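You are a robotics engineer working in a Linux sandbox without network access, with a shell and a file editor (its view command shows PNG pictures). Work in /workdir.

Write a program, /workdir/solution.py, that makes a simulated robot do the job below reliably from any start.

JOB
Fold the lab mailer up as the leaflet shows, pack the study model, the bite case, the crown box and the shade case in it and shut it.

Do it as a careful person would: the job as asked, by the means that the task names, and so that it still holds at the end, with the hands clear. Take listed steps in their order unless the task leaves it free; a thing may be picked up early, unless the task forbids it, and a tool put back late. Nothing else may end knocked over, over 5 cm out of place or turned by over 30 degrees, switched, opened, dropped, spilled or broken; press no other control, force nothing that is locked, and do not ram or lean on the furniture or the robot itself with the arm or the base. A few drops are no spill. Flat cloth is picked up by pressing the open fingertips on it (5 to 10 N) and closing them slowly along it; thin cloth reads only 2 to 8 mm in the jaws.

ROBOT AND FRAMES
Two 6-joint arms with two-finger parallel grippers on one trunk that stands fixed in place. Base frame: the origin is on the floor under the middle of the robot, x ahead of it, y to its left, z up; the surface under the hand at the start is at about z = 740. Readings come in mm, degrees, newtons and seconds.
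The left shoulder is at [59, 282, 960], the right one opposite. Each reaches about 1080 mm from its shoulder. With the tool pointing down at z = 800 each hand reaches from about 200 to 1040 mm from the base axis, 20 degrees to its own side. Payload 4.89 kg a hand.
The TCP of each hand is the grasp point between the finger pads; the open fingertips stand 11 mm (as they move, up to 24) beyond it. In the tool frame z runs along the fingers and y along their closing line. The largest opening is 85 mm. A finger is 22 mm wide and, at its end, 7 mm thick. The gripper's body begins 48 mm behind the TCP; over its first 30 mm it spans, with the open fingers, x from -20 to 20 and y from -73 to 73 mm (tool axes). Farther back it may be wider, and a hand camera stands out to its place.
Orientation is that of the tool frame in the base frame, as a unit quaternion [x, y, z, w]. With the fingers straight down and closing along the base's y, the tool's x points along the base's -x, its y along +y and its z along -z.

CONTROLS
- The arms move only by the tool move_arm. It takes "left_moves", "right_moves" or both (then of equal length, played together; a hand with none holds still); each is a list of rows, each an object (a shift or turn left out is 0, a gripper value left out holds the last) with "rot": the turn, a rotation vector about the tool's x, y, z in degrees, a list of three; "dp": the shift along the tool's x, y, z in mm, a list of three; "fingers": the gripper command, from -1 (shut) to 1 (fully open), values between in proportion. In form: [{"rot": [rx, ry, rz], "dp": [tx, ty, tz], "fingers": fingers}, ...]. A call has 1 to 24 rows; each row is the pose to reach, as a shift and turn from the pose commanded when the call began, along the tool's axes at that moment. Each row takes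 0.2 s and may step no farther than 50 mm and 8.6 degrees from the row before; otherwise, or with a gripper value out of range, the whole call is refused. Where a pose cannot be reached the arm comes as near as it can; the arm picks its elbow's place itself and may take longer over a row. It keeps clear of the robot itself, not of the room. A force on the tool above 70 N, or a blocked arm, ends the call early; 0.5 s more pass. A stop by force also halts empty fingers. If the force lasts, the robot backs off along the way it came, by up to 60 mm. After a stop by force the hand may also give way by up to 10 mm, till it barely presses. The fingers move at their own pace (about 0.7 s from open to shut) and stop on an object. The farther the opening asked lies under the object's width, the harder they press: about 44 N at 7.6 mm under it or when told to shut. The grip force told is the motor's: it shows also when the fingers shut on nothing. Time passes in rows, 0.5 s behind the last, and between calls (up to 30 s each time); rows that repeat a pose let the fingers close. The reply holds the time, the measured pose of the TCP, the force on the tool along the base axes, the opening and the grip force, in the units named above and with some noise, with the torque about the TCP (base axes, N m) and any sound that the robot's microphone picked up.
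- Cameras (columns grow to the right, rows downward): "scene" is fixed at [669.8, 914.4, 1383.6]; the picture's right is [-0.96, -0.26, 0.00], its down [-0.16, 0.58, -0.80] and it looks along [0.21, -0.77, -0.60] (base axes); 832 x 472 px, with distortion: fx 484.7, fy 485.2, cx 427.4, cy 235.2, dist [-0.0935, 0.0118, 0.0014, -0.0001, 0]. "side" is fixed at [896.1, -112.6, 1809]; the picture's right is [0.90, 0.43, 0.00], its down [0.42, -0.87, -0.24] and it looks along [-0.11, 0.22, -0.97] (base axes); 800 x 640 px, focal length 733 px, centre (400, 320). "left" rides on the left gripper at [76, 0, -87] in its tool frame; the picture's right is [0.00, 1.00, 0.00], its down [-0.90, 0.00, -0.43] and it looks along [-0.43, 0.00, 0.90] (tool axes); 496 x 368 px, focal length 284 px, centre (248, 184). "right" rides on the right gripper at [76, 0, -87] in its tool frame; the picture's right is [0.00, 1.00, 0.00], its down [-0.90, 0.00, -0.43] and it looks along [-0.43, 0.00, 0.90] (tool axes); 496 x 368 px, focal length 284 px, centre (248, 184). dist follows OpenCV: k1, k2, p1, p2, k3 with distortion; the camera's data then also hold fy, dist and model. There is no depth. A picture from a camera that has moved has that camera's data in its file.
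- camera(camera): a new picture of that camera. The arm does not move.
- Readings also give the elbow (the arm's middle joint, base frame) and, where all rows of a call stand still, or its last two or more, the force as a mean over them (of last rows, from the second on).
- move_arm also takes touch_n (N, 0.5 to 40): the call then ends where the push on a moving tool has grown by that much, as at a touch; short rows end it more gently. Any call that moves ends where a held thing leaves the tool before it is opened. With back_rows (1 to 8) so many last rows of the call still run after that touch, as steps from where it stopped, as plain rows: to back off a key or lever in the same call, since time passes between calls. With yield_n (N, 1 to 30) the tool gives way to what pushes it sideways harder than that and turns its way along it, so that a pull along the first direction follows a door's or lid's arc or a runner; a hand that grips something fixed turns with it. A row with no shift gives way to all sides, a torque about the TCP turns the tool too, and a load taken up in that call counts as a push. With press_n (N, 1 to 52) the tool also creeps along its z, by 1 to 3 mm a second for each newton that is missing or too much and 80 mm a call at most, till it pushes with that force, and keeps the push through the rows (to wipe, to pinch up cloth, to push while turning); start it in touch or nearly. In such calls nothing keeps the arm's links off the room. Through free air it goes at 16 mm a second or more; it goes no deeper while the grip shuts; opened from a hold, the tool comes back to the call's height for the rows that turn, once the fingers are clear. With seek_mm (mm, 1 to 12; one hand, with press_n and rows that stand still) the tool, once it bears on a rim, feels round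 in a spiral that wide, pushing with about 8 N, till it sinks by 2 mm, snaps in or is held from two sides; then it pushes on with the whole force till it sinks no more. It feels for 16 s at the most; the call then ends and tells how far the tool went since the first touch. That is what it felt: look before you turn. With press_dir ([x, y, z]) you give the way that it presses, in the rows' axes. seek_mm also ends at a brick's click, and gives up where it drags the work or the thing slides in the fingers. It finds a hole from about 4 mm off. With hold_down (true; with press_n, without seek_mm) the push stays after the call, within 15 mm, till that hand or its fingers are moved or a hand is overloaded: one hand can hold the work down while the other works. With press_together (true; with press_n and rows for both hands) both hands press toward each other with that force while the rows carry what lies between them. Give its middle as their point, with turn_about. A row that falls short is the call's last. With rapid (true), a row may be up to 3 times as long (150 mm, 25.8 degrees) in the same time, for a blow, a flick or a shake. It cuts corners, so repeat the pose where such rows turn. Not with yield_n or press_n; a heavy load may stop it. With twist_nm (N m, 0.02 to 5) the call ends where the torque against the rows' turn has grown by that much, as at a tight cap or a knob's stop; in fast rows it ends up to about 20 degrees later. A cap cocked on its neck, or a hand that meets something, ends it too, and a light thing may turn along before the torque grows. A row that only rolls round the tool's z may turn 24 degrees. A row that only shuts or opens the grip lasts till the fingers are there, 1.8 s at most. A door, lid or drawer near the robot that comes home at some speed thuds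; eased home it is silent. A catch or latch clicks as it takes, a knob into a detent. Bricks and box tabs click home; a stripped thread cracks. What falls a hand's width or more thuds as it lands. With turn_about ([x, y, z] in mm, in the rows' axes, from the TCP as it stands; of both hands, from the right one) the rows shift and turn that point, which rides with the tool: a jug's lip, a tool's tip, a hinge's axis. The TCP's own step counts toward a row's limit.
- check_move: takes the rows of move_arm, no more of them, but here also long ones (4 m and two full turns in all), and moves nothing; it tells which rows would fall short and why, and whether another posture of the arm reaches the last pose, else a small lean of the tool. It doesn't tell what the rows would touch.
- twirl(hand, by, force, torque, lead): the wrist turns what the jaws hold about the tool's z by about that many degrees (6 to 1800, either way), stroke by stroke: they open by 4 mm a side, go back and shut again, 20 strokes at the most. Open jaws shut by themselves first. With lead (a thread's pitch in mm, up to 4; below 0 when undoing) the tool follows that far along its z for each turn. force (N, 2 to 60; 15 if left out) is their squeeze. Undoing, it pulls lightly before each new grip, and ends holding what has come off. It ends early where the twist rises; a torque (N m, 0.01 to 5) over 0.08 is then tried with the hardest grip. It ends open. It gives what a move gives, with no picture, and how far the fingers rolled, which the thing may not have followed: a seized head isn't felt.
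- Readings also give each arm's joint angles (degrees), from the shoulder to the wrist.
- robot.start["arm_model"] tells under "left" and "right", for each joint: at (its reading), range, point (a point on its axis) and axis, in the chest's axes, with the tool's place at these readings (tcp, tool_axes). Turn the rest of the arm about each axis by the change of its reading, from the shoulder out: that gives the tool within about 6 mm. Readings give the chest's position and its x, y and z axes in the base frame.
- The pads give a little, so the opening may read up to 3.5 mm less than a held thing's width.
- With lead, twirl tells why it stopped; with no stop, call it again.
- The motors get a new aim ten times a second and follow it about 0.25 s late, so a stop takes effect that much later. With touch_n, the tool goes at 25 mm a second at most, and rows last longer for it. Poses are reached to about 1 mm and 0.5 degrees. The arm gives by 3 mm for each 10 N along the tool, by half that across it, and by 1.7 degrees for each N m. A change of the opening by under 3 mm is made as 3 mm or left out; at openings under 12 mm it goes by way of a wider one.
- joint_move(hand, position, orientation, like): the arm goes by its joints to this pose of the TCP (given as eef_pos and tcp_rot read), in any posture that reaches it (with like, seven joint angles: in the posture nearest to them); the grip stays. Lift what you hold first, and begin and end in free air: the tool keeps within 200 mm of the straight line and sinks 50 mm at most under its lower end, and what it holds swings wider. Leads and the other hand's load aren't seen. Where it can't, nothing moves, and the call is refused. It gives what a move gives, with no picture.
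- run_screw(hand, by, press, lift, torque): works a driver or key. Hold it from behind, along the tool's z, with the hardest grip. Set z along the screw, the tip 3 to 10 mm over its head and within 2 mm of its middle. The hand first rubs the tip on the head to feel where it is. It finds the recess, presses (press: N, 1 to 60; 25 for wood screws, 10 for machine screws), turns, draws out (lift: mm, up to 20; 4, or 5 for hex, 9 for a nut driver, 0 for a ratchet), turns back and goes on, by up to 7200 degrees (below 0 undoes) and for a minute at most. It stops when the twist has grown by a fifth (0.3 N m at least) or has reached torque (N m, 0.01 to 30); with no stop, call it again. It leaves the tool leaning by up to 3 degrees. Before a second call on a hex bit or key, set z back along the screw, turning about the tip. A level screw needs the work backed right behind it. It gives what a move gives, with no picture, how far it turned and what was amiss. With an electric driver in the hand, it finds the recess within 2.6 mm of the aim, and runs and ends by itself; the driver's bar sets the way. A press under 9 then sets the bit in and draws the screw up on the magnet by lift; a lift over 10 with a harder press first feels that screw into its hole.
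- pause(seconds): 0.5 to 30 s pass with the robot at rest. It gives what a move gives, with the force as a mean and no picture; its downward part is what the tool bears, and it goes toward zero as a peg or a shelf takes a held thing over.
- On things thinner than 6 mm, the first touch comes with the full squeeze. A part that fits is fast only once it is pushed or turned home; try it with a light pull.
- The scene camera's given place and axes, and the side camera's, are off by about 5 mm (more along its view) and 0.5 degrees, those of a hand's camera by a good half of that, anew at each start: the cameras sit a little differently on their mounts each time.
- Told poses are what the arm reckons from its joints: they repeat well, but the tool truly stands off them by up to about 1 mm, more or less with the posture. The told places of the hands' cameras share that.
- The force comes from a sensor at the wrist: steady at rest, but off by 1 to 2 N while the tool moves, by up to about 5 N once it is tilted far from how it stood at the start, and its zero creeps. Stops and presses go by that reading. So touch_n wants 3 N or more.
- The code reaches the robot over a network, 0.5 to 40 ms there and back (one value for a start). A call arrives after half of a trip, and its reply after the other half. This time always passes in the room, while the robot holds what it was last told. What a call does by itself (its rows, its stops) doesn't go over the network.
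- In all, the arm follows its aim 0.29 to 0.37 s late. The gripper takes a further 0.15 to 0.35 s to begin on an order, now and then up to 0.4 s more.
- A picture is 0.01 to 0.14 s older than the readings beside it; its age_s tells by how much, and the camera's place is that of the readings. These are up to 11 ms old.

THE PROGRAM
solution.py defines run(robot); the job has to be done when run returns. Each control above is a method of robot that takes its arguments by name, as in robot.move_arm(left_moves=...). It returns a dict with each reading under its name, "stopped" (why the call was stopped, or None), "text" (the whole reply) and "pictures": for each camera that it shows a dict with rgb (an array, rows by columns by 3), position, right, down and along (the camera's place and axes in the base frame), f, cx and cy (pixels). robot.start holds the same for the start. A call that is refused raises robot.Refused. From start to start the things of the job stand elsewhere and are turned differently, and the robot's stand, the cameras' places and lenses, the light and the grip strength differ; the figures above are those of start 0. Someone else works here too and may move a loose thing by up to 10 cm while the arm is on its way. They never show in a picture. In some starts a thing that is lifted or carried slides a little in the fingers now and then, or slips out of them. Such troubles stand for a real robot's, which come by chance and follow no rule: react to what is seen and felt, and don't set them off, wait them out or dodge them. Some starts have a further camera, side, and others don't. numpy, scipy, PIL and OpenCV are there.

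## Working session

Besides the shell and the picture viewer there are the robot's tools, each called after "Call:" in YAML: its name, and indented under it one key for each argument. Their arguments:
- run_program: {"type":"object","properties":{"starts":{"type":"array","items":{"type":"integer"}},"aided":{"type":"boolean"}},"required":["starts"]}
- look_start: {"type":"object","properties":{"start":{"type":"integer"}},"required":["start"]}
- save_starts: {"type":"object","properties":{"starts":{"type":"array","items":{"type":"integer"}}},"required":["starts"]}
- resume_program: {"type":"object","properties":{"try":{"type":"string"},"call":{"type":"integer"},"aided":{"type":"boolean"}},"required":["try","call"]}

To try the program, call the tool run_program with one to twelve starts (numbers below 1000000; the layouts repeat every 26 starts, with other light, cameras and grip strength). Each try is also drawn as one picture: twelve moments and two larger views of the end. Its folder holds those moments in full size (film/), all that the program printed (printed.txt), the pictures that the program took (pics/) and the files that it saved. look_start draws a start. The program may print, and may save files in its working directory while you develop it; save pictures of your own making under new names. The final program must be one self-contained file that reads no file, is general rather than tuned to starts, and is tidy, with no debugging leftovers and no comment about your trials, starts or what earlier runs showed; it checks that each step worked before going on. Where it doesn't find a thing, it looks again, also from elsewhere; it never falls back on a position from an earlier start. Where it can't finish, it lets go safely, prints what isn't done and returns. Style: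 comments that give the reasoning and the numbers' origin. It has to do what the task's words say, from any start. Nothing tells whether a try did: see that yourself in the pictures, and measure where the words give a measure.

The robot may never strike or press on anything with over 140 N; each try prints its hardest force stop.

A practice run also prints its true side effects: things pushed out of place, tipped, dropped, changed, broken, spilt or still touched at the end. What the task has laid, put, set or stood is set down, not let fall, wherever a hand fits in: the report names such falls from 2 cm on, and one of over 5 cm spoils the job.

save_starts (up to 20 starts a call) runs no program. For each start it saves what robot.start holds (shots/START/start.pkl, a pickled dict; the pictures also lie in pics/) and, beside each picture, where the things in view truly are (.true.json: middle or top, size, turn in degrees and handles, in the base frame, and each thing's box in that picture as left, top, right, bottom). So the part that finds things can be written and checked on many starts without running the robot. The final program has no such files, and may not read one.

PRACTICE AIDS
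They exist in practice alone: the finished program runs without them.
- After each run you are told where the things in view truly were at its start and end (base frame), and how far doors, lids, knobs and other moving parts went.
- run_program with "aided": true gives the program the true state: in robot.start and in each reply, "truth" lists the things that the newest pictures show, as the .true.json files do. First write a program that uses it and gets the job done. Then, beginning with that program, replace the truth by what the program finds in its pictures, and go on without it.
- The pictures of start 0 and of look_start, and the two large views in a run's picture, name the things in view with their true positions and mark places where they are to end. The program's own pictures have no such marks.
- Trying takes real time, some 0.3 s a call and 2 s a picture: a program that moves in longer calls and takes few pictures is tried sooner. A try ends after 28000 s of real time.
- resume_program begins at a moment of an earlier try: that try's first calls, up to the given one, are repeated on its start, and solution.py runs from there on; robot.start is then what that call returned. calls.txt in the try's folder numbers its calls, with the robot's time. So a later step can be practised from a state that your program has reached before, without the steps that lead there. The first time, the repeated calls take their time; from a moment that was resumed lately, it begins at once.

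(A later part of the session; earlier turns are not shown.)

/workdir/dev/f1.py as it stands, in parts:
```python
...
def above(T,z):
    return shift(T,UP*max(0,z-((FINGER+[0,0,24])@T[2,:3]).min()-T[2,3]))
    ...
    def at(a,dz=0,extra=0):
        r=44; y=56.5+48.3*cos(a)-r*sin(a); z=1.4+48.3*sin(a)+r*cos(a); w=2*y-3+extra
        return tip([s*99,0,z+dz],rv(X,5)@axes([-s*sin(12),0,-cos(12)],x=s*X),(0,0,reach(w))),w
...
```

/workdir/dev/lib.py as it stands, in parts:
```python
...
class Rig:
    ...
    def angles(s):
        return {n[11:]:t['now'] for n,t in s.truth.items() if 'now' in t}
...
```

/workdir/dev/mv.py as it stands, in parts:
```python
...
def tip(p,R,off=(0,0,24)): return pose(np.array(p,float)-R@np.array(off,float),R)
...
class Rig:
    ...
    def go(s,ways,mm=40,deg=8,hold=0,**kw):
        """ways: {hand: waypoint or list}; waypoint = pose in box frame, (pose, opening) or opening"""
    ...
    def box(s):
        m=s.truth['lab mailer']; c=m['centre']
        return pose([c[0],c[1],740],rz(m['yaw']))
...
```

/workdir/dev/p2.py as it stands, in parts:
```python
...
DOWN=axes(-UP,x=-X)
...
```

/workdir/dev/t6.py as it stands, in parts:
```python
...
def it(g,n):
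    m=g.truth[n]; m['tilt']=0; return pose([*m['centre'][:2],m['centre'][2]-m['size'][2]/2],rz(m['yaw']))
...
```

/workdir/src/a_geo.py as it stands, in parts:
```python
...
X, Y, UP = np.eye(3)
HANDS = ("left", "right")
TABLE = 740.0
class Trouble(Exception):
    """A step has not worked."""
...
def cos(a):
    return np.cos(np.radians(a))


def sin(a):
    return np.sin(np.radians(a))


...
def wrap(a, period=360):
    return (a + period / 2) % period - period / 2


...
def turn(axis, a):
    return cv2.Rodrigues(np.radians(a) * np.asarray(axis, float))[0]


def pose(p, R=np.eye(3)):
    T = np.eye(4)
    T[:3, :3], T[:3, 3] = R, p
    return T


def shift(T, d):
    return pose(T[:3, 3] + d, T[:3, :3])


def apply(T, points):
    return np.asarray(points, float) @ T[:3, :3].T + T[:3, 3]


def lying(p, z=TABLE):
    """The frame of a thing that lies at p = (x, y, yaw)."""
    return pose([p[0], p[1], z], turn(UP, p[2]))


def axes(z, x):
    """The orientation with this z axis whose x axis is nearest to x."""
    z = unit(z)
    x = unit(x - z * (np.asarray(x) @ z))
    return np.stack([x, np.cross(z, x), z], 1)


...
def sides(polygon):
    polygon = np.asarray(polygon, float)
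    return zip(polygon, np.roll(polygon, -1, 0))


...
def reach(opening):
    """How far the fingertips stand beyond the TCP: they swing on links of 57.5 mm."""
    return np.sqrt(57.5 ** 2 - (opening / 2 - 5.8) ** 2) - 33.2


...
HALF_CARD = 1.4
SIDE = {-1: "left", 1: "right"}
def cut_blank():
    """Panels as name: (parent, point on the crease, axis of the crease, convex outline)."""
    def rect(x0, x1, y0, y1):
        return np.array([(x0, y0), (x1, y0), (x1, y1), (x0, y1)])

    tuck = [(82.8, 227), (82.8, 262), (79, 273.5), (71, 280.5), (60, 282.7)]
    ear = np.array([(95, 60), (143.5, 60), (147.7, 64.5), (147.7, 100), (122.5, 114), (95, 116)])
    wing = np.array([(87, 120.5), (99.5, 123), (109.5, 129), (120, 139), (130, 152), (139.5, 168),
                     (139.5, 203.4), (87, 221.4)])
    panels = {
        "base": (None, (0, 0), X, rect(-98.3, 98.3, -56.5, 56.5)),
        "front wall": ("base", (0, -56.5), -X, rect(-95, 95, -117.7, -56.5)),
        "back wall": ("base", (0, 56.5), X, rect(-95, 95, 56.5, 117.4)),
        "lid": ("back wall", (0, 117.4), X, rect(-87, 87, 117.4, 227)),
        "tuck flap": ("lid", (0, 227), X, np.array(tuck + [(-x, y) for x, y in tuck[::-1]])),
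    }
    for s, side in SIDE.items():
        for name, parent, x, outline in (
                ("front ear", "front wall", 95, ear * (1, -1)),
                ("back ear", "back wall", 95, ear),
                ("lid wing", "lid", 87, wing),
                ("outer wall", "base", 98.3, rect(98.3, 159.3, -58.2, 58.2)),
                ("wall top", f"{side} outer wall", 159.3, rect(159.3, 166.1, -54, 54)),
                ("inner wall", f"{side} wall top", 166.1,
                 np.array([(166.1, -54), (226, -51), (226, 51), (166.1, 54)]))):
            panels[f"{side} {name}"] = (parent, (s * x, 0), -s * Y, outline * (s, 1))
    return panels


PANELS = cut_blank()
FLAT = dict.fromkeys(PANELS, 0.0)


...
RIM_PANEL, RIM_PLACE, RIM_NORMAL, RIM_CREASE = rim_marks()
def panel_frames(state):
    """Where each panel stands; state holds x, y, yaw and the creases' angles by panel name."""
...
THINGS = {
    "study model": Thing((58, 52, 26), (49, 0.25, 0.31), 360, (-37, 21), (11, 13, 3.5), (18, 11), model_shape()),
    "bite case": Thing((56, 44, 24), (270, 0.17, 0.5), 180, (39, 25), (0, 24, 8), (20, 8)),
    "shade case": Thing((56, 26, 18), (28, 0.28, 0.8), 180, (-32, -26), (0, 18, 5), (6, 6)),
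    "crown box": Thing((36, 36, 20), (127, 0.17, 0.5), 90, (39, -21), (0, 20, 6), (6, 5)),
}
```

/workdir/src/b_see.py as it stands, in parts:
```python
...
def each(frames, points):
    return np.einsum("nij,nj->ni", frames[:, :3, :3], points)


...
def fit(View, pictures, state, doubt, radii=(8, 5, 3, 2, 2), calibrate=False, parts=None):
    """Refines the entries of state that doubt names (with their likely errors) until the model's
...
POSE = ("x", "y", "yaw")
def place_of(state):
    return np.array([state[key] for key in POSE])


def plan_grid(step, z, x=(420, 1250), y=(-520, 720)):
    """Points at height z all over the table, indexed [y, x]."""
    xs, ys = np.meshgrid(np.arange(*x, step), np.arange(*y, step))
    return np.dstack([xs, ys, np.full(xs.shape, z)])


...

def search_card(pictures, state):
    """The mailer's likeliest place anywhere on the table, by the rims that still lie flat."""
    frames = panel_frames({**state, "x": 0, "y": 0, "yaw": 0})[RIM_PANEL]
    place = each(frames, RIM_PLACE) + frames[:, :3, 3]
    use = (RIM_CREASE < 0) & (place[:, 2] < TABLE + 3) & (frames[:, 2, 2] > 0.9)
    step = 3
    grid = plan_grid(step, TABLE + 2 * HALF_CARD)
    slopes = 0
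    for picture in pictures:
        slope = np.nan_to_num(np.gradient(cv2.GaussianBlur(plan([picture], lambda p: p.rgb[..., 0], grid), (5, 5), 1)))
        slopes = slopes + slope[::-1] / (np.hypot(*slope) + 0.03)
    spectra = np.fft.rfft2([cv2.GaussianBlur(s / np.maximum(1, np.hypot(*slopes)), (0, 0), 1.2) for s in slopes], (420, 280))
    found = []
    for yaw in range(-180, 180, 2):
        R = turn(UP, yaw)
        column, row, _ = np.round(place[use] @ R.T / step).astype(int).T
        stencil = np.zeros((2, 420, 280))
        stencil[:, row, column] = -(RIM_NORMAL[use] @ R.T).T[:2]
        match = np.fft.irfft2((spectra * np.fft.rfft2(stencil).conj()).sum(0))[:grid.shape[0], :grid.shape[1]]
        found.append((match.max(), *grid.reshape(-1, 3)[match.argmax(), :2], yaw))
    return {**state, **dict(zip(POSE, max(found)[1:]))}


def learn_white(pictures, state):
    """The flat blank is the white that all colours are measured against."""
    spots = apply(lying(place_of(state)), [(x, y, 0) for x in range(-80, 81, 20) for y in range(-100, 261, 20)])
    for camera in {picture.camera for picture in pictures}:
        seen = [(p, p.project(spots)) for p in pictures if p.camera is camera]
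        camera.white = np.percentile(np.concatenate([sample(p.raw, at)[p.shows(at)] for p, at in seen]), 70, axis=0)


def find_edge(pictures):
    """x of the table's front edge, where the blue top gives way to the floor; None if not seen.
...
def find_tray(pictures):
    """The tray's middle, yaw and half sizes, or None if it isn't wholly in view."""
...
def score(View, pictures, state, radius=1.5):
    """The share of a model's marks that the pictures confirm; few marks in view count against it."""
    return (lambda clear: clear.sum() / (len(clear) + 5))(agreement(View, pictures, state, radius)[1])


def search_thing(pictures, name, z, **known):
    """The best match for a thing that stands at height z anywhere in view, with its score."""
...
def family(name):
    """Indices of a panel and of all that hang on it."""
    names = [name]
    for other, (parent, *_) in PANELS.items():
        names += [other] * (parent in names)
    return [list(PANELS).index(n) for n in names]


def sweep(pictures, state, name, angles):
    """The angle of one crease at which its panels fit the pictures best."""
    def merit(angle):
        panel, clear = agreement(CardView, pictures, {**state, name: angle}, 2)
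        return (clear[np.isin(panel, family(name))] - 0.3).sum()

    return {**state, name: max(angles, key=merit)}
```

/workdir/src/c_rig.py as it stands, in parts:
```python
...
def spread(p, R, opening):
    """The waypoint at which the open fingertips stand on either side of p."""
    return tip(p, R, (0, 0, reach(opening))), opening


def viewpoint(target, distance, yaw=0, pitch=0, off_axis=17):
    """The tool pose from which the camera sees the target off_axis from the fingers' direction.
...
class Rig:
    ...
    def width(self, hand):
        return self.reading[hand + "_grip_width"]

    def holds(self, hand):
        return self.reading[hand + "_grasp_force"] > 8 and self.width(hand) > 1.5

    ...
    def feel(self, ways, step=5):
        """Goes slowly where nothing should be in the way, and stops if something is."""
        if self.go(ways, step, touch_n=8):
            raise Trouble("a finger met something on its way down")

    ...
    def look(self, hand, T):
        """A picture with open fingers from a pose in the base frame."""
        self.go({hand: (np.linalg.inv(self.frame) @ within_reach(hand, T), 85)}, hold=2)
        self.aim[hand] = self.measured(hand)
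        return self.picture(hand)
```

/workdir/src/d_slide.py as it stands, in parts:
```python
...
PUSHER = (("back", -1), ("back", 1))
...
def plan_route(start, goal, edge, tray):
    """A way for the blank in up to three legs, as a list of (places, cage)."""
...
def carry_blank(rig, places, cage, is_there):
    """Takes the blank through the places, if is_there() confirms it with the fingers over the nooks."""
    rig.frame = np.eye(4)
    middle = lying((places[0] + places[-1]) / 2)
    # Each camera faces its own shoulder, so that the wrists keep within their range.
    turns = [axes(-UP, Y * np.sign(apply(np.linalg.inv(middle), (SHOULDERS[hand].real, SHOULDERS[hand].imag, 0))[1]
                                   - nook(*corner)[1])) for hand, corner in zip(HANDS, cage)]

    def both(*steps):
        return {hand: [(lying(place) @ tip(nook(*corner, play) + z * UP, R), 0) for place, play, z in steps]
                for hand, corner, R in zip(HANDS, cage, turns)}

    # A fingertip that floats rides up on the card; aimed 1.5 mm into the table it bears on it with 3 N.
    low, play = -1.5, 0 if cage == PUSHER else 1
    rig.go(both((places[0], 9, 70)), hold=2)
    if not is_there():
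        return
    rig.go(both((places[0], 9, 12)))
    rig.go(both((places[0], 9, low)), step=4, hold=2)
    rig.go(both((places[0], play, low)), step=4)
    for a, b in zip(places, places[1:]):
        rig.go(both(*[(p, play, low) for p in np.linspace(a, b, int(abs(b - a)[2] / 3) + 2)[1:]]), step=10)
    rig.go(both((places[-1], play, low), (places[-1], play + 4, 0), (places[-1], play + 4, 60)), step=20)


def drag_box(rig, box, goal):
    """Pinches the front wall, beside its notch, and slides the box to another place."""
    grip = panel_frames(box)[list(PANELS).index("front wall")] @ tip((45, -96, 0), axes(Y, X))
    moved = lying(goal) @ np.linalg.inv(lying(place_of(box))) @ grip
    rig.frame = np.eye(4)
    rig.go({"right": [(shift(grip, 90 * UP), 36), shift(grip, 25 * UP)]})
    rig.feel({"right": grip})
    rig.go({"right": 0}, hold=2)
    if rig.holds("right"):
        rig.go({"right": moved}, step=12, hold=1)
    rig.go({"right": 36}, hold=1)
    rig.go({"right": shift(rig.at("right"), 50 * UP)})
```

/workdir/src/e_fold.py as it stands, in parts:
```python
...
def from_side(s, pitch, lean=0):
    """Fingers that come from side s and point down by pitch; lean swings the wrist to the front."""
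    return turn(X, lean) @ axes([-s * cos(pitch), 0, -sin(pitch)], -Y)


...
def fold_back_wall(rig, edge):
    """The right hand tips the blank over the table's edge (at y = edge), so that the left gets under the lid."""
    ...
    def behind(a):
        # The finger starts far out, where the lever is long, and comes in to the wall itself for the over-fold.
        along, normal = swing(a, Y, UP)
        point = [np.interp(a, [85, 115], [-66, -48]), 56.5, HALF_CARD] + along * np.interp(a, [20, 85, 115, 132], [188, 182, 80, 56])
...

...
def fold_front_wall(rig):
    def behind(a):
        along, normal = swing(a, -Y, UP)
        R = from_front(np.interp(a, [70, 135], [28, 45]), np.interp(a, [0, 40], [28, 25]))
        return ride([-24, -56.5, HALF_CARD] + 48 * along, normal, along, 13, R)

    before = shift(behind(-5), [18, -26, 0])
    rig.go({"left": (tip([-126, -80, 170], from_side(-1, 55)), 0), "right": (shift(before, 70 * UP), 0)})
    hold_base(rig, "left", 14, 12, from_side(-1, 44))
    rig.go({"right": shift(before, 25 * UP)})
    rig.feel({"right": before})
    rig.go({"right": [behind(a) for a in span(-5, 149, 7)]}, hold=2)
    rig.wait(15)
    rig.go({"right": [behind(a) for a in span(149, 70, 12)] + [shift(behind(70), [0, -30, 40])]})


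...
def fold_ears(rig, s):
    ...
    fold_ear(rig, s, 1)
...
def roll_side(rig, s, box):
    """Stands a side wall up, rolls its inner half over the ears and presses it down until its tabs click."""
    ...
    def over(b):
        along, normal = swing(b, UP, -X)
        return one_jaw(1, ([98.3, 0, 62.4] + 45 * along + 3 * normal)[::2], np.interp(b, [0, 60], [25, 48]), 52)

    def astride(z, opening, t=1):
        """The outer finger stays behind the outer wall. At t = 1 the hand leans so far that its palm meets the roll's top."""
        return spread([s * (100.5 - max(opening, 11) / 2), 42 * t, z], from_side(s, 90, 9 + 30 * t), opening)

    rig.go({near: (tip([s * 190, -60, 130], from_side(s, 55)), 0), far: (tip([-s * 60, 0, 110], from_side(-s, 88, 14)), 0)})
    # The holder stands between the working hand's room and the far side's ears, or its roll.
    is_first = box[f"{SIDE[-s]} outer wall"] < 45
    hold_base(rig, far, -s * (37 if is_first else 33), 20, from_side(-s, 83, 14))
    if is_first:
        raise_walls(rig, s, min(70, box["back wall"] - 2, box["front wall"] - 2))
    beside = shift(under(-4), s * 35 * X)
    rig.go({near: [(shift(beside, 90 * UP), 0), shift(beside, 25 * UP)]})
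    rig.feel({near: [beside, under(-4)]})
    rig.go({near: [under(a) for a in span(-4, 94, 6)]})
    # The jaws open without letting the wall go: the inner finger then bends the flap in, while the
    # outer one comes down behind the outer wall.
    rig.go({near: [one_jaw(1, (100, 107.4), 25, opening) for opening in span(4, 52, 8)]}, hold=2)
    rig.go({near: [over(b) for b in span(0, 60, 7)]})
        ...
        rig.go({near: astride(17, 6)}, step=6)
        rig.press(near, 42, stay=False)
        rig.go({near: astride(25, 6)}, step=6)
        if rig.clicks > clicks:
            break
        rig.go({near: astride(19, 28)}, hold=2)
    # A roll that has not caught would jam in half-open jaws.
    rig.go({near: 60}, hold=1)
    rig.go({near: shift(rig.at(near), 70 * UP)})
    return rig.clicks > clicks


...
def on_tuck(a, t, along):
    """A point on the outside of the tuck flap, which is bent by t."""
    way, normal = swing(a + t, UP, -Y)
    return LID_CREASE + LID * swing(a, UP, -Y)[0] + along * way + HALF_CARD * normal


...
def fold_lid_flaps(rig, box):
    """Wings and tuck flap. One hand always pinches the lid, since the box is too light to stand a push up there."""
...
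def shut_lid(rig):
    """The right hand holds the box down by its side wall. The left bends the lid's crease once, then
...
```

```bash
cd /workdir && python - <<'E'
s=open('src/e_fold.py').read()
s=s.replace('''    rig.feel({"right": before})
''','''    rig.feel({"right": [before, behind(-5)]})
''')
s=s.replace('''    rig.go({near: (tip([s * 190, -60, 130], from_side(s, 55)), 0), far: (tip([-s * 60, 0, 110]''','''    if box[f"{SIDE[s]} outer wall"] > 20:
        raise Trouble("its tabs have not caught")
    rig.go({near: (tip([s * 190, -60, 130], from_side(s, 55)), 0), far: (tip([-s * 60, 0, 110]''')
s=s.replace('''    rig.go({near: shift(rig.at(near), 70 * UP)})
    return rig.clicks > clicks
''','''    rig.go({near: shift(rig.at(near), 70 * UP)})
''')
open('src/e_fold.py','w').write(s)
s=open('src/d_slide.py').read()
s=s.replace("0 if cage == PUSHER else 1\n","0 if cage == PUSHER else 1.5\n")
open('src/d_slide.py','w').write(s)
s=open('src/b_see.py').read()
a=s.index('def search_card'); b=s.index('    step = 3\n',a)
s=s[:a]+'''def search_card(pictures, state, parts=range(len(PANELS))):
    """The mailer's likeliest place anywhere on the table, by the rims of those parts that still lie
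    flat, or else by the tops of the rolled walls."""
    frames = panel_frames({**state, "x": 0, "y": 0, "yaw": 0})[RIM_PANEL]
    place, out = each(frames, RIM_PLACE) + frames[:, :3, 3], each(frames, RIM_NORMAL)
    use = (RIM_CREASE < 0) & (place[:, 2] < TABLE + 3) & (frames[:, 2, 2] > 0.9) & np.isin(RIM_PANEL, parts)
    if use.sum() < 20:
        use = np.isin(RIM_PANEL, [NUMBER[f"{side} wall top"] for side in HANDS]) & (frames[:, 2, 2] < -0.9)
    if not use.any():
        return state
'''+s[b:]
s=s.replace("grid = plan_grid(step, TABLE + 2 * HALF_CARD)","grid = plan_grid(step, place[use, 2].mean() + HALF_CARD)")
s=s.replace('''    for yaw in range(-180, 180, 2):
''','''    # With the lid up, these rims look the same from either end, so the last known yaw decides.
    for yaw in state["yaw"] + (np.arange(-180, 180, 2) if state["back wall"] < 20 else np.arange(-60, 61, 2)):
''')
s=s.replace("-(RIM_NORMAL[use] @ R.T).T[:2]","-(out[use] @ R.T).T[:2]")
s=s.replace("return [list(PANELS).index(n) for n in names]","return [NUMBER[n] for n in names]")
s+='''

def measure_mailer(pictures, state, worked, search):
    """The mailer's place from the panels that were left alone, then the angles of the creases that
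    were worked, from the base outward. With search, the place in state is not trusted."""
    steady = [i for i in NUMBER.values() if not any(i in family(name) for name in worked)]
    if search:
        state = search_card(pictures, state, steady)
    state = fit(CardView, pictures, state, dict(x=10, y=10, yaw=4), (8, 5, 3, 2), parts=steady)
    for name in worked:
        # The back wall carries the lid, whose end moves by 4 mm a degree.
        state = sweep(pictures, state, name, range(0, 125, 1 if name == "back wall" else 2))
    doubt = {name: 4 if name in worked else 0.7 for name in PANELS if state[name] > 20}
    return fit(CardView, pictures, state, {"x": 1, "y": 1, "yaw": 0.5, "lid": 1, **doubt}, (3, 2, 2))
'''
open('src/b_see.py','w').write(s)
s=open('src/a_geo.py').read()
s=s.replace('FLAT = dict.fromkeys(PANELS, 0.0)\n','NUMBER = {name: i for i, name in enumerate(PANELS)}\nFLAT = dict.fromkeys([*PANELS, "x", "y", "yaw"], 0.0)\n')
open('src/a_geo.py','w').write(s)
s=open('src/d_slide.py').read()
s=s.replace('list(PANELS).index("front wall")','NUMBER["front wall"]')
open('src/d_slide.py','w').write(s)
E
cat > src/g_job.py <<'E'


# ------------------------------------------------------------------- the job

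# Middles of the table's patches that one picture covers, for whatever isn't where it was expected.
LOOKOUTS = {"left": [(770, 230), (770, 0), (770, 460)], "right": [(760, -170), (680, 40), (880, 0), (880, -330), (680, -380)]}


class Job:
    def __init__(self, robot):
        self.rig = Rig(robot)
        self.box = dict(FLAT, x=690, y=150)
        self.edge = self.tray = None
        self.packed = {}

    # ---- looking

    def clear(self):
        """Takes both hands up and out to the sides."""
        rig = self.rig
        rig.frame = lying((min(self.box["x"], 690), self.box["y"], -90))
        low = {hand: shift(rig.at(hand), 70 * UP) for hand in HANDS if rig.at(hand)[2, 3] < 200}
        if low:
            rig.go(low)
        rig.go({SIDE[s]: tip([s * 230, -90, 230], from_side(s, 80)) for s in SIDE})

    def study_table(self):
        """Finds the blank, the table's edge and the tray, and learns from the blank how both cameras sit."""
        rig = self.rig
        for left, right in zip(LOOKOUTS["left"], LOOKOUTS["right"]):
            rig.frame = np.eye(4)
            rig.go({"right": viewpoint((*LOOKOUTS["right"][0], TABLE), 400)})
            pictures = [rig.look("left", viewpoint((*left, TABLE), 440)), rig.picture("right")]
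            self.box = search_card(pictures, FLAT)
            middle = apply(lying(place_of(self.box)), (0, 50, 0))
            # Views with the wrist turned tell a camera's error from the blank's place.
            pictures += [rig.look("left", viewpoint(middle + offset, 360, yaw)) for offset, yaw in ((60 * Y, -70), (-40 * X, 60))]
            rig.go({"left": pose((600, 400, 960), DOWN)})
            pictures += [rig.look("right", viewpoint((x, y, TABLE), 360, yaw)) for x, y, yaw in ((780, 60, 90), (740, 40, -30))]
            self.box = fit(CardView, pictures, self.box, dict(x=30, y=30, yaw=10), (12, 10, 8, 5, 3, 2, 2), calibrate=True)
            if min(score(CardView, [picture], self.box) for picture in pictures[2:]) > 0.6:
                break
            for camera in rig.cameras.values():
                camera.error[:] = 0
        else:
            raise Trouble("the flat mailer is nowhere to be seen")
        learn_white(pictures, self.box)
        for x, y in [*LOOKOUTS["right"], (None, None)]:
            self.edge, self.tray = find_edge(pictures), find_tray(pictures)
            if self.edge is not None and self.tray is not None:
                break
            if x is None:
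                raise Trouble("the tray or the table's edge is nowhere to be seen")
            pictures.append(rig.look("right", viewpoint((x, y, TABLE), 400, 60)))

    def survey(self, worked=None, hand="left"):
        """Measures the mailer anew, with the hands out of the way. worked names the creases that may have changed, with their likely angles."""
        worked, pictures = worked or {}, []
        state = {**self.box, **worked}
        middle = apply(lying(place_of(state)), (0, 50 * (state["back wall"] < 20), 30))
        self.clear()
        for offset, distance, yaw, pitch in ((0, 380, 0, -8), (0, 390, 75 if hand == "right" else -75, 22), (60, 470, 0, 0), (-60, 470, 0, 0)):
            picture = self.rig.look(hand, viewpoint(middle + offset * Y, distance, yaw, pitch))
            pictures.append(picture)
            # All pictures together measure best; the last alone, if the mailer has been moved meanwhile.
            for these, search in ((pictures, False), (pictures, True), ([picture], True)):
                found = measure_mailer(these, state, worked, search)
                if score(CardView, these, found) > 0.7:
                    self.box = found
                    return picture
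        raise Trouble("the mailer is nowhere to be seen as it should be")

    # ---- folding

    def blank_is_there(self):
        return score(CardView, [self.rig.picture(hand) for hand in HANDS], self.box, 4) > 0.5

    def bring_to_edge(self):
        """Lays the blank with its front wall and 40 mm of its base over the edge, midway before the left arm's reach."""
        goal, legs = np.array([self.edge + 17, 260, -90]), []
        for _ in range(8):
            off = place_of(self.box) - goal
            off[2] = wrap(off[2])
            if (abs(off) < (3.5, 12, 2)).all():
                return
            if 155 * abs(sin(off[2])) - 2 < off[0] < 50 and (abs(off[1:]) < (25, 8)).all():
                places, cage = [goal + off, goal], PUSHER
            else:
                if not legs or (abs(legs[0][0][0] - goal - off) > (15, 15, 6)).any():
                    legs = plan_route(goal + off, goal + (28, 0, 0), self.edge, self.tray)
                places, cage = legs.pop(0)
            self.clear()
            if carry_blank(self.rig, [goal + off, *places[1:]], cage, self.blank_is_there):
                self.box.update(zip(POSE, places[-1]))
            self.survey()
        raise Trouble("the blank would not come to the table's edge")

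    def move_box(self, goal, leeway):
        """Slides the half-made box to goal unless it is there already."""
        for _ in range(3):
            if (abs(wrap(place_of(self.box) - goal)) < leeway).all():
                return
            self.clear()
            if drag_box(self.rig, self.box, goal):
                self.box.update(zip(POSE, goal))
            self.survey()
        raise Trouble("the box would not slide to its place")

    def fold(self, act, expected, least):
        """Does a folding step until the pictures show the creases in least at those angles or more."""
        for _ in range(3):
            self.clear()
            self.rig.frame = lying(place_of(self.box))
            try:
                act()
            except Trouble as trouble:
                print(f"Stopped, as {trouble}.")
                self.let_go()
            self.survey(expected)
            if all(self.box[name] >= angle for name, angle in least.items()):
                return
        raise Trouble("the card does not stay folded")

    def fold_walls(self):
        def back():
            self.bring_to_edge() if self.box["back wall"] < 20 else None
            self.clear()
            self.rig.frame = lying(place_of(self.box))
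            fold_back_wall(self.rig, self.edge - self.box["x"])

        self.fold(back, {"back wall": 83}, {"back wall": 76})
        self.fold(lambda: fold_front_wall(self.rig), {"back wall": 82, "front wall": 84}, {"front wall": 76})

    def fold_all_ears(self):
        for s in (1, -1):
            # An ear under 84 degrees stands in the side wall's way.
            ears = [f"{SIDE[s]} {wall} ear" for wall in ("back", "front")]
            self.fold(lambda: fold_ears(self.rig, s), {"back wall": 77, "front wall": 79, **dict.fromkeys(ears, 92)},
                      dict.fromkeys(ears, 85))

    def roll_sides(self):
        for s, side in SIDE.items():
            self.move_box(np.array([self.edge + 17, 260, -90]), (7, 40, 3))
            self.box.update({f"{side} wall top": 0})
            self.fold(lambda: roll_side(self.rig, s, self.box),
                      {"back wall": 89, "front wall": 89, f"{side} outer wall": 90, f"{side} wall top": 91, f"{side} inner wall": 88},
                      {f"{side} outer wall": 85, f"{side} wall top": 80})

    def fold_flaps(self):
        wings = [f"{side} lid wing" for side in HANDS]
        self.fold(lambda: fold_lid_flaps(self.rig, self.box), {**dict.fromkeys(wings, 101), "tuck flap": 52},
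                  {**dict.fromkeys(wings, 88), "tuck flap": 35})

    def shut(self):
        def act():
            shut_lid(self.rig)
            self.box.update({"left lid wing": 90, "right lid wing": 90, "tuck flap": 88})

        self.fold(act, {"lid": 91}, {"lid": 87})

    # ---- packing

    def floor_under(self, seen):
        for frame, half, height in ((place_of(self.box), (90, 56), 2 * HALF_CARD), (self.tray, self.tray[3:], 6)):
            if (abs(apply(np.linalg.inv(lying(frame)), (seen["x"], seen["y"], 0))[:2]) < half).all():
                return TABLE + height
        return TABLE

    def find(self, name):
        """Looks for a thing over the tray, in the box and then all over the table, and measures it from straight above."""
        for x, y in [self.tray[:2], place_of(self.box)[:2], *LOOKOUTS["right"]]:
            picture = self.rig.look("right", viewpoint((x, y, TABLE), 380))
            if (tray := find_tray([picture])) is not None:
                self.tray = tray
            quality, seen = search_thing([picture], name, TABLE + 4, box=self.box)
            if quality < 0.55:
                continue
            seen["z"] = self.floor_under(seen)
            outward = np.degrees(np.angle(complex(seen["x"], seen["y"]) - SHOULDERS["right"]))
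            picture = self.rig.look("right", viewpoint((seen["x"], seen["y"], seen["z"]), 230, outward - 90, -8, 8))
            quality, seen = search_thing([picture], name, seen["z"], box=self.box)
            if quality > 0.55:
                return seen
        raise Trouble(f"the {name} is nowhere to be seen")

    def pick(self, name):
        """Takes a thing by its ends. Returns the tool's pose in the thing's frame, or None if it has missed."""
        rig, thing = self.rig, THINGS[name]
        seen = self.find(name)
        frame, grasp = grasp_for(thing, seen)
        picture = rig.look("right", shift(frame @ grasp, 110 * UP))
        rig.frame = frame
        rig.go({"right": (shift(grasp, 45 * UP), thing.size[0] + 14)}, hold=2)
        picture = rig.picture("right")
        rig.go({"right": shift(grasp, 30 * UP)})
        rig.feel({"right": grasp})
        # 5 mm under the width makes 17 N: firm, yet no strain for a thin plastic case.
        rig.go({"right": thing.size[0] - 5}, hold=2)
        picture = rig.picture("right")
        rig.go({"right": shift(grasp, 40 * UP)}, step=15)
        return grasp if rig.holds("right") else None

    def put(self, name, grasp):
        rig, thing = self.rig, THINGS[name]
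        x, y = thing.spot
        s = np.sign(x)
        # The thing tilts about its inner bottom edge, so that this edge lands first and it settles by a few mm.
        pivot, tilt = -s * thing.size[0] / 2 * X, turn(Y, -s * thing.tilt)
        level = pose((0, 0, 2 * HALF_CARD)) @ grasp
        laid = pose((x, y, 2 * HALF_CARD) + pivot - tilt @ pivot, tilt) @ grasp
        rig.frame = lying(place_of(self.box))
        rig.go({"right": [shift(level, [190, -30, 45]), shift(level, [175, -30, 78]), shift(level, [0, -15, 78])]}, step=30, hold=2)
        picture = rig.picture("right")
        if not rig.holds("right"):
            return
        rig.go({"right": [shift(laid, [0, -10 - y, 78]), shift(laid, 60 * UP), shift(laid, 32 * UP)]}, step=30)
        rig.go({"right": shift(laid, 12 * UP)}, step=5, touch_n=4) or rig.go({"right": shift(laid, -3 * UP)}, step=2, touch_n=3)
        rig.go({"right": (shift(rig.at("right"), UP), thing.size[0] + 5)}, hold=2)
        out = rig.at("right") @ pose(-35 * UP)
        rig.go({"right": out}, step=10)
        rig.go({"right": shift(out, [0, -10, 60])})

    def pack(self, name):
        self.move_box(np.array([self.edge + 92, 175, -90]), (30, 30, 6))
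        for _ in range(4):
            grasp = self.pick(name)
            if grasp is not None:
                self.put(name, grasp)
            picture = self.survey(hand="right")
            quality, seen = search_thing([picture], name, TABLE + 2 * HALF_CARD, box=self.box)
            if quality > 0.5 and self.floor_under(seen) == TABLE + 2 * HALF_CARD:
                self.packed[name] = seen
                return
        raise Trouble(f"the {name} would not go into the box")

    # ---- the whole

    def let_go(self):
        """Opens jaws that pinch card, and draws the low hands back along their fingers."""
        rig = self.rig
        rig.frame = np.eye(4)
        for hand in HANDS:
            if rig.holds(hand):
                rig.go({hand: min(85, rig.width(hand) + 50)}, hold=1)
            if rig.at(hand)[2, 3] < TABLE + 200:
                rig.go({hand: rig.at(hand) @ pose(-30 * UP)}, step=10)

    def steps(self):
        return [("find the mailer and the tray", self.study_table),
                ("fold up the back and front walls", self.fold_walls),
                ("fold in the ears", self.fold_all_ears),
                ("raise and roll the side walls", self.roll_sides),
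                *[(f"pack the {name}", lambda name=name: self.pack(name)) for name in THINGS],
                ("fold the lid's wings and tuck flap", self.fold_flaps),
                ("shut the lid", self.shut)]


def run(robot):
    job = Job(robot)
    steps = job.steps()
    try:
        while steps:
            steps[0][1]()
            steps.pop(0)
        job.clear()
        print("The mailer is folded, packed and shut.")
    except (Trouble, robot.Refused) as trouble:
        print(f"Giving up: {trouble}. Not done: {'; '.join(title for title, _ in steps)}.")
        try:
            job.let_go()
            job.clear()
        except (Trouble, robot.Refused) as trouble:
            print(f"The hands could not be cleared: {trouble}.")
E
cat > src/f_grip.py <<'E'


def grasp_for(thing, seen):
    """The thing's frame, turned so that its front faces the right shoulder, and the tool's pose in it."""
    home = SHOULDERS["right"] - complex(seen["x"], seen["y"])
    spin = max(range(0, 360, min(thing.period, 180)), key=lambda a: cos(seen["yaw"] + a - 90 - np.degrees(np.angle(home))))
    z = thing.tip + 11 * sin(thing.lean)
    y = thing.grip_y * cos(spin) + (thing.face_top - z) / 2 * np.tan(np.radians(thing.lean))
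    grasp, _ = spread((0, y, z), turn(X, thing.lean) @ axes(-UP, -Y), thing.size[0])
    return lying(place_of(seen) + (0, 0, spin), seen["z"]), grasp
E
python - <<'E'
s=open('/workdir/src/d_slide.py').read()
s=s.replace('''    if not is_there():
        return
''','''    if not is_there():
        return False
''').replace('''(places[-1], play + 4, 60)), step=20)
''','''(places[-1], play + 4, 60)), step=20)
    return True
''').replace('''    if rig.holds("right"):
        rig.go({"right": moved}, step=12, hold=1)
''','''    if has_wall := rig.holds("right"):
        rig.go({"right": moved}, step=12, hold=1)
''').replace('''50 * UP)})
''','''50 * UP)})
    return has_wall
''')
open('/workdir/src/d_slide.py','w').write(s)
E
sed -n 1,80p dev/replica.py | cut -c1-200 | head -5; grep -n "def \|^class" dev/replica.py; cat dev/h.py dev/t6.py; cat dev/kin.py
```

```text
"""Own rough model of the card and the two hands, with the robot's interface."""
import sys; sys.path.insert(0,'/workdir/dev')
from kin import *
import mujoco, json
from collections import defaultdict
7:def rect(x0,x1,y0,y1): return [(x0,y0),(x1,y0),(x1,y1),(x0,y1)]
8:def panels():
26:def prism(yz,xr): return [(x,y,z) for y,z in yz for x in xr]
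27:def bar(a,b,r,xr):
29:def build(B,edge,items):
31:    def geom(name,v,o=(0,0,0),extra=''):
36:    def body(n):
69:def wq(w):  # link angle for an opening
71:def segdist(a,b,c,d):
74:def capsules(h,q):
78:class Refused(Exception): pass
79:class Sim:
81:    def __init__(s,B,edge=590,items={},fat=0.96,start=S):
90:    def place(s,h,T,w,q=None):
96:    def preset(s,**ang):
101:    def aim(s,h,T):
103:    def crease(s):
114:    def frame(s,n): b=s.d.body(n); return pose(b.xpos*1000,b.xmat.reshape(3,3))
115:    def local(s,n,p): return (np.linalg.inv(s.frame('base'))@s.frame(n)@np.r_[np.array(p)-[*PAN[n][1],0],1])[:3]
116:    def forces(s):
126:    def tick(s):
130:    def wait(s,t):
132:    def note(s,k,v,lim):
134:    def reach(s,h,T):
140:    def clear(s):
149:    def move_arm(s,left_moves=None,right_moves=None,touch_n=None,press_n=None,press_dir=None,hold_down=False,**kw):
180:    def pause(s,seconds): s.wait(seconds); return s.reply()
181:    def camera(s,camera): s.n+=1; r=s.reply(); r['pictures']={camera:None}; return r
182:    def reply(s,stop=None):
193:    def report(s,tag,view=None):
202:    def shot(s,tag,az=-60,el=25,dist=520,at=(0,20,60),W=400,H=320):
214:    def film(s,cols=4,out='/workdir/v/sim.png'):
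import sys,traceback; sys.path.insert(0,'/workdir/dev')
import replica
def load(*fs):
    G={}
    for f in ('mv',)+fs: exec(compile(open(f'/workdir/dev/{f}.py').read(),f+'.py','exec'),G)
    return G
def trial(sim,fn,cols=4):
    try: fn()
    except Exception:
        print(traceback.format_exc(limit=-4)[-600:]); sim.report('FAIL',(-70,20)); sim.shot('FAIL2',20,25)
    sim.film(cols)
from h import *
G=load('f1','f2','f3','p1','p2','x7'); globals().update(G)
e=int(sys.argv[1]); B=pose([e+17,260,740],rz(-90))
its={'study model':([789,-324,753],[58,52,26],-22),'bite case':([868,-357,752],[56,44,24],-22),'crown box':([816,-250,750],[36,36,20],-22),'shade case':([896,-287,749],[56,26,18],-22)}
sim=replica.Sim(B,e,items=its)
g=Rig(sim); g.log=[]
def it(g,n):
    m=g.truth[n]; m['tilt']=0; return pose([*m['centre'][:2],m['centre'][2]-m['size'][2]/2],rz(m['yaw']))
G['item_truth']=it; G['DWELL']=6
sim.shot=lambda *a,**k:0
def f():
    snap(g,'placed','left',view([e+90,260,740],400),{'right':PARK['right']}); g.B=B; job(g)
trial(sim,f,5)
import sys; sys.path.insert(0,'/workdir/dev')
from lib import *
S=pickle.load(open('/workdir/shots/0/start.pkl','rb'))
class Arm:
    def __init__(s,h,st=S):
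        m=st['arm_model'][h]; k=[0,1,3,4,5,6]
        s.at=np.array(m['at'])[k]; s.ax=np.array([unit(m['axis'][i]) for i in k]); s.pt=np.array(m['point'])[k]+np.array(st['chest position'])
        s.rng=np.array(m['range'])[k]; s.T0=pose(np.array(m['tcp'])+st['chest position'],Rot.from_matrix(np.array(m['tool_axes']).T).as_matrix())
    def fk(s,q):
        R=np.eye(3); t=np.zeros(3); axs=[];pts=[]
        Rs=Rot.from_rotvec(s.ax*np.radians(q-s.at)[:,None]).as_matrix()
        for i in range(6):
            axs.append(R@s.ax[i]); pts.append(R@s.pt[i]+t)
            t=t+R@(s.pt[i]-Rs[i]@s.pt[i]); R=R@Rs[i]
        return pose(t,R)@s.T0,np.array(axs),np.array(pts)
    def ik(s,T,q=None,it=60):
        q=np.array(s.at if q is None else q,float)
        for i in range(it):
            C,a,p=s.fk(q)
            e=np.r_[(T[:3,3]-C[:3,3])/300,Rot.from_matrix(T[:3,:3]@C[:3,:3].T).as_rotvec()]
            if np.abs(e).max()<3e-4: break
            J=np.vstack([np.cross(a,C[:3,3]-p).T/300,a.T])
            d=np.linalg.solve(J.T@J+1e-3*np.eye(6),J.T@e); d*=min(1,0.3/np.abs(d).max())
            q=np.clip(q+np.degrees(d),s.rng[:,0],s.rng[:,1])
        return q,gap(s.fk(q)[0],T)
ARM={h:Arm(h) for h in('left','right')}
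if __name__=='__main__':
    print(ARM['left'].fk(np.array([3.8, 38.5, 72.6, 152.4, 88.8, 1.2]))[0], Rot.from_quat([0.026, 0.935, -0.026, 0.352]).as_matrix())
    for y in (0,100,200,300,400):
        for x in (600,700,800,900):
            o=[]
            for tilt in(0,20,40,60):
                z=rv([1,0,0],tilt)@[0,0,-1]
                q,g=ARM['right'].ik(pose([x,y,760],axes(z,x=[-1,0,0])))
                o.append('%3.0f'%q[2] if g[0]<1 else '  -')
            print(x,y,o)
```

```bash
cd /workdir && python - <<'E'
s=open('src/g_job.py').read()
a=s.index('    def survey('); b=s.index('        middle = apply(lying(place_of(state))')
s=s[:a]+'''    def survey(self, worked=(), hand="left"):
        """Measures the mailer's place anew, and the creases named in worked. Returns the last picture."""
        state, pictures = self.box, []
'''+s[b:]
a=s.index('    def fold(self'); b=s.index('    # ---- packing')
s=s[:a]+'''    def fold(self, act, expected, least, prepare=None):
        """Does a folding step until the pictures show the creases in least at those angles or more.

        expected holds the angles that the step should leave.
        """
        for _ in range(3):
            if prepare:
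                prepare()
            self.clear()
            self.rig.frame = lying(place_of(self.box))
            try:
                act()
            except Trouble as trouble:
                print(f"Stopped a fold: {trouble}.")
                self.let_go()
                self.survey(least)
                continue
            self.box.update(expected)
            self.survey(least)
            if all(self.box[name] >= angle for name, angle in least.items()):
                return
        raise Trouble("the card does not stay folded")

    def at_edge(self):
        """The steps up to the side walls need the front of the card over the table's edge."""
        if self.box["back wall"] < 20:
            self.bring_to_edge()
        elif self.box["front wall"] > 60:
            self.move_box(np.array([self.edge + 17, 260, -90]), (7, 40, 3))

    def fold_walls(self):
        self.fold(lambda: fold_back_wall(self.rig, self.edge - self.box["x"]), {"back wall": 83}, {"back wall": 76}, self.at_edge)
        self.fold(lambda: fold_front_wall(self.rig), {"front wall": 84}, {"back wall": 70, "front wall": 76}, self.at_edge)

    def fold_all_ears(self):
        for s in (1, -1):
            # An ear under 84 degrees stands in the side wall's way.
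            ears = [f"{SIDE[s]} {wall} ear" for wall in ("back", "front")]
            self.fold(lambda: fold_ears(self.rig, s), dict.fromkeys(ears, 92),
                      {"back wall": 60, "front wall": 60, **dict.fromkeys(ears, 85)}, self.at_edge)

    def roll_sides(self):
        for s, side in SIDE.items():
            rolled = {f"{side} outer wall": 90, f"{side} wall top": 91, f"{side} inner wall": 88, "back wall": 89, "front wall": 89}
            self.fold(lambda: roll_side(self.rig, s, self.box), rolled,
                      {"back wall": 80, "front wall": 80, f"{side} outer wall": 85}, self.at_edge)

    def fold_flaps(self):
        wings = [f"{side} lid wing" for side in HANDS]
        self.fold(lambda: fold_lid_flaps(self.rig, self.box), {**dict.fromkeys(wings, 101), "tuck flap": 52},
                  {**dict.fromkeys(wings, 88), "tuck flap": 35})

    def shut(self):
        self.fold(lambda: shut_lid(self.rig), {"lid": 91, "left lid wing": 90, "right lid wing": 90, "tuck flap": 88}, {"lid": 87})

'''+s[b:]
open('src/g_job.py','w').write(s)
s=open('src/e_fold.py').read()
s=s.replace('''    rig.go({near: shift(rig.at(near), 70 * UP)})
''','''    rig.go({near: shift(rig.at(near), 70 * UP)})
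    if rig.clicks == clicks:
        raise Trouble("the side wall's tabs have not caught")
''').replace('raise Trouble("its tabs have not caught")','raise Trouble("the side wall stands half rolled")')
open('src/e_fold.py','w').write(s)
E
sed -n 78,201p dev/replica.py
```

```text
class Refused(Exception): pass
class Sim:
    Refused=Refused
    def __init__(s,B,edge=590,items={},fat=0.96,start=S):
        s.m=m=mujoco.MjModel.from_xml_string(build(B,edge,items)); s.d=d=mujoco.MjData(m); s.items=items; s.edge=edge
        s.H=[n for n in PAN if n!='base']; s.j=np.array([m.joint(n).id for n in s.H]); s.qa=m.jnt_qposadr[s.j]
        s.My=np.array([PAN[n][4]*1.05e-3*(.8 if 'wing' in n else 1) for n in s.H]); s.mx=np.zeros(len(s.H)); s.rho=np.zeros(len(s.H)); s.latched=set()
        s.cmd={};s.w={};s.wc={};s.q={};s.log=defaultdict(float); s.frames=[]; s.warn={}; s.n=0
        s.gh=np.array([{'left':0,'right':1}.get(m.body(m.body_rootid[b]).name,-1) for b in m.geom_bodyid]); s.gn=[m.geom(i).name for i in range(m.ngeom)]
        for h in('left','right'):
            s.q[h]=ARM[h].at.copy(); s.place(h,pose(start[h+'_eef_pos'],Rot.from_quat(start[h+'_tcp_rot']).as_matrix()),85)
        s.crease(); mujoco.mj_forward(m,d); s.start=s.reply(); s.start['arm_model']=S['arm_model']
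    def place(s,h,T,w,q=None):
        s.cmd[h]=T; s.w[h]=s.wc[h]=w; s.aim(h,T); a=s.m.joint(h).qposadr[0]; i=int(h=='right')
        s.d.qpos[a:a+3]=s.d.mocap_pos[i]; s.d.qpos[a+3:a+7]=s.d.mocap_quat[i]
        for sg in'+-':
            for k,c in(('a',1),('b',-1),('c',1)): s.d.joint(f'{h} {sg}{k}').qpos=c*wq(w)
        s.d.ctrl[i]=wq(w); s.q[h]=ARM[h].ik(T,s.q[h] if q is None else q)[0]
    def preset(s,**ang):
        for n,(now,mx) in ang.items():
            for i,k in enumerate(s.H):
                if n.replace('_',' ') in k and (n!='lid' or k=='lid'): s.d.qpos[s.qa[i]]=s.m.qpos_spring[s.qa[i]]=np.radians(now); s.mx[i]=mx
        s.crease(); s.wait(0.5); s.start=dict(s.start,**s.reply())
    def aim(s,h,T):
        i=int(h=='right'); s.d.mocap_pos[i]=T[:3,3]/1000; mujoco.mju_mat2Quat(s.d.mocap_quat[i],T[:3,:3].ravel().copy())
    def crease(s):
        th=s.d.qpos[s.qa]; s.rho*=np.exp(-np.maximum(0,np.degrees(np.abs(th))-s.mx)/4); s.mx=np.maximum(s.mx,np.degrees(np.abs(th)))
        D=np.radians(np.clip(4.7+0.44*s.mx,12,78)*(1-s.rho))
        s.rho+=(0.135-s.rho)*.01/3.5*(np.abs(th-s.m.qpos_spring[s.qa])>.8*D)
        s.m.qpos_spring[s.qa]=np.clip(s.m.qpos_spring[s.qa],th-D,th+D); s.m.jnt_stiffness[s.j]=s.My*np.interp(s.mx,[25,55],[1.5,1])/D
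        for n in('left','right'):
            k=[s.H.index(n+x) for x in(' outer wall',' wall top',' inner wall')]
            if n not in s.latched and th[k].sum()>4.4:
                p=s.local(n+' inner wall',(225.3*(1 if n=='right' else -1),0,0))
                if abs(p[0])>89.5 and p[2]<4.5: s.latched.add(n); print('   (latched',n,p,')')
            if n in s.latched: s.m.qpos_spring[s.qa[k]]=np.pi/2; s.m.jnt_stiffness[s.j[k]]=8
    def frame(s,n): b=s.d.body(n); return pose(b.xpos*1000,b.xmat.reshape(3,3))
    def local(s,n,p): return (np.linalg.inv(s.frame('base'))@s.frame(n)@np.r_[np.array(p)-[*PAN[n][1],0],1])[:3]
    def forces(s):
        F=np.zeros((2,3)); f=np.zeros(6)
        for i in range(s.d.ncon):
            c=s.d.contact[i]; a,b=s.gh[c.geom1],s.gh[c.geom2]
            if a<0 and b<0: continue
            mujoco.mj_contactForce(s.m,s.d,i,f); w=c.frame.reshape(3,3).T@f[:3]
            if a>=0: F[a]-=w
            if b>=0: F[b]+=w
            g=(c.geom1,c.geom2) if a>=0 else (c.geom2,c.geom1); k=s.gn[g[0]]+' > '+s.gn[g[1]]; s.log[k]=max(s.log[k],f[0])
        return {'left':F[0],'right':F[1]}
    def tick(s):
        for i,h in enumerate(s.cmd):
            s.w[h]+=np.clip(s.wc[h]-s.w[h],-1.2,1.2); s.d.ctrl[i]=wq(s.w[h]-(8 if s.w[h]<.1 else 0))
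        mujoco.mj_step(s.m,s.d,10); s.crease()
    def wait(s,t):
        for _ in range(int(t*100)): s.tick()
    def note(s,k,v,lim):
        if v<lim: s.warn[k]=min(s.warn.get(k,1e9),v)
    def reach(s,h,T):
        q,g=ARM[h].ik(T,s.q[h],20); s.q[h]=q
        if g[0]>1 or g[1]>.5: s.note(h+' UNREACHABLE',-max(g),0)
        r=ARM[h].rng
        for i in range(6): s.note(f'{h} joint{i+1} margin',min(q[i]-r[i,0],r[i,1]-q[i]),12 if i==2 else 5)
        s.note(h+' wrist singular',min(abs(q[4]),180-abs(q[4])),12)
    def clear(s):
        C={h:capsules(h,s.q[h]) for h in s.q}
        for k,(a,b,r) in C['left'].items():
            for l,(c,d,t) in C['right'].items(): s.note(f'L {k}/R {l}',segdist(a,b,c,d)-r-t,12)
        for h in C:
            for k,(a,b,r) in C[h].items():
                if k!='hand': s.note(f'{h} {k}/table',min(np.hypot(max(0,p[2]-740),max(0,s.edge-p[0])) for p in(a,b))-r,12)
            for k in('w3','w2','w1'): s.note(f'{h} {k}/pedestal',min(np.hypot(p[0],p[1]) for p in C[h][k][:2])-222,15)
            for k in('hand','cam'): s.note(f'{h} {k}/own forearm',segdist(*C[h][k][:2],*C[h]['fore'][:2])-C[h][k][2]-48,8)
    def move_arm(s,left_moves=None,right_moves=None,touch_n=None,press_n=None,press_dir=None,hold_down=False,**kw):
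        mv={h:r for h,r in(('left',left_moves),('right',right_moves)) if r}; s.n+=1
        c0={h:s.cmd[h].copy() for h in mv}; n=len(next(iter(mv.values()))); assert n<=24; F0=s.forces(); stop=None
        off={h:np.zeros(3) for h in mv}; prev=dict(c0)
        for i in range(n+(30 if press_n else 0)):
            tg={}
            for h,rows in mv.items():
                r=rows[min(i,n-1)]; tg[h]=c0[h]@pose(r.get('dp',[0,0,0]),Rot.from_rotvec(r.get('rot',[0,0,0]),degrees=True).as_matrix())
                g=gap(tg[h],prev[h])
                if g[0]>50 or g[1]>8.6: raise Refused(str(g))
                if 'fingers' in r: s.wc[h]=(r['fingers']+1)*42.5
                s.reach(h,tg[h])
            s.clear()
            k=20 if not touch_n else max(20,int(max(gap(tg[h],prev[h])[0] for h in mv)*4))
            dr={h:Rot.from_matrix(prev[h][:3,:3].T@tg[h][:3,:3]).as_rotvec() for h in mv}
            for j in range(k):
                t=(j+1)/k
                for h in mv:
                    s.cmd[h]=pose(prev[h][:3,3]*(1-t)+tg[h][:3,3]*t+off[h],prev[h][:3,:3]@cv2.Rodrigues(dr[h]*t)[0]); s.aim(h,s.cmd[h])
                s.tick()
                if j%4==3 or touch_n or press_n:
                    F=s.forces()
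                    if press_n:
                        for h in mv:
                            u=c0[h][:3,:3]@unit(press_dir or [0,0,1]); off[h]+=u*np.clip(2*(press_n+F[h]@u),-16,16)*.01
                    if touch_n and any(np.linalg.norm(F[h]-F0[h])>touch_n for h in mv): stop='the force on the tool changed by as much as was asked'; break
                    if any(np.linalg.norm(F[h])>70 for h in F): stop='the force on the tool passed its limit'; break
            prev=tg
            if stop or (press_n and i>=n-1 and all(abs(press_n+F[h]@(c0[h][:3,:3]@unit(press_dir or [0,0,1])))<1 for h in mv)): break
        while any(abs(s.w[h]-s.wc[h])>.1 for h in s.w): s.tick()
        s.wait(0.3); return s.reply(stop)
    def pause(s,seconds): s.wait(seconds); return s.reply()
    def camera(s,camera): s.n+=1; r=s.reply(); r['pictures']={camera:None}; return r
    def reply(s,stop=None):
        r={'stopped':stop,'text':'','time':s.d.time,'pictures':{},'chest position':S['chest position'],'chest axes':S['chest axes']}; F=s.forces()
        for h in s.cmd:
            T=s.frame(h); r[h+'_eef_pos']=T[:3,3].tolist(); r[h+'_tcp_rot']=Rot.from_matrix(T[:3,:3]).as_quat().tolist(); r[h+'_force']=F[h].tolist(); r[h+'_moment']=[0,0,0]
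            r[h+'_grip_width']=round(2*(57.5*np.sin(s.d.joint(h+' +a').qpos[0]+np.arctan2(-5.8,57.2))+5.8),1); r[h+'_grasp_force']=round(abs(s.d.actuator_force[int(h=='right')])/.114,1)
            r[h+'_joint angles']=np.insert(s.q[h],2,0).tolist()
        T=s.frame('base')
        r['truth']=[{'name':'lab mailer','centre':T[:3,3].round(1).tolist(),'yaw':round(np.degrees(np.arctan2(T[1,0],T[0,0])),1),'tilt':round(np.degrees(np.arccos(min(1,T[2,2]))),1)}]+[{'name':'lab mailer '+n,'now':round(float(np.degrees(s.d.qpos[a])),1)} for n,a in zip(s.H,s.qa)]
        for n,(c,sz,y) in s.items.items():
            T=s.frame(n); r['truth'].append({'name':n,'centre':T[:3,3].tolist(),'size':sz,'yaw':np.degrees(np.arctan2(T[1,0],T[0,0]))})
        return r
    def report(s,tag,view=None):
        T=s.frame('base'); ab=lambda n:''.join(w[0] for w in n.split()).upper() if ' ' in n else n
        print(f'== {tag} t={s.d.time:.0f}',T[:3,3],'yaw %.1f'%np.degrees(np.arctan2(T[1,0],T[0,0])),' '.join(f'{ab(n)}={np.degrees(s.d.qpos[a]):.0f}/{x:.0f}' for n,a,x in zip(s.H,s.qa,s.mx) if x>3))
        L=defaultdict(float)
        for k,v in s.log.items(): k=k.replace('+','').replace('-','').replace('left','L').replace('right','R'); L[k]=max(L[k],v)
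        if L: print('     touch:',', '.join(f'{k} {v:.0f}' for k,v in L.items() if v>.15))
        if s.warn: print('     WARN:',', '.join(f'{k} {v:.0f}' for k,v in s.warn.items()))
        s.log.clear(); s.warn={}
        if view is not None: s.shot(tag,*view)
```

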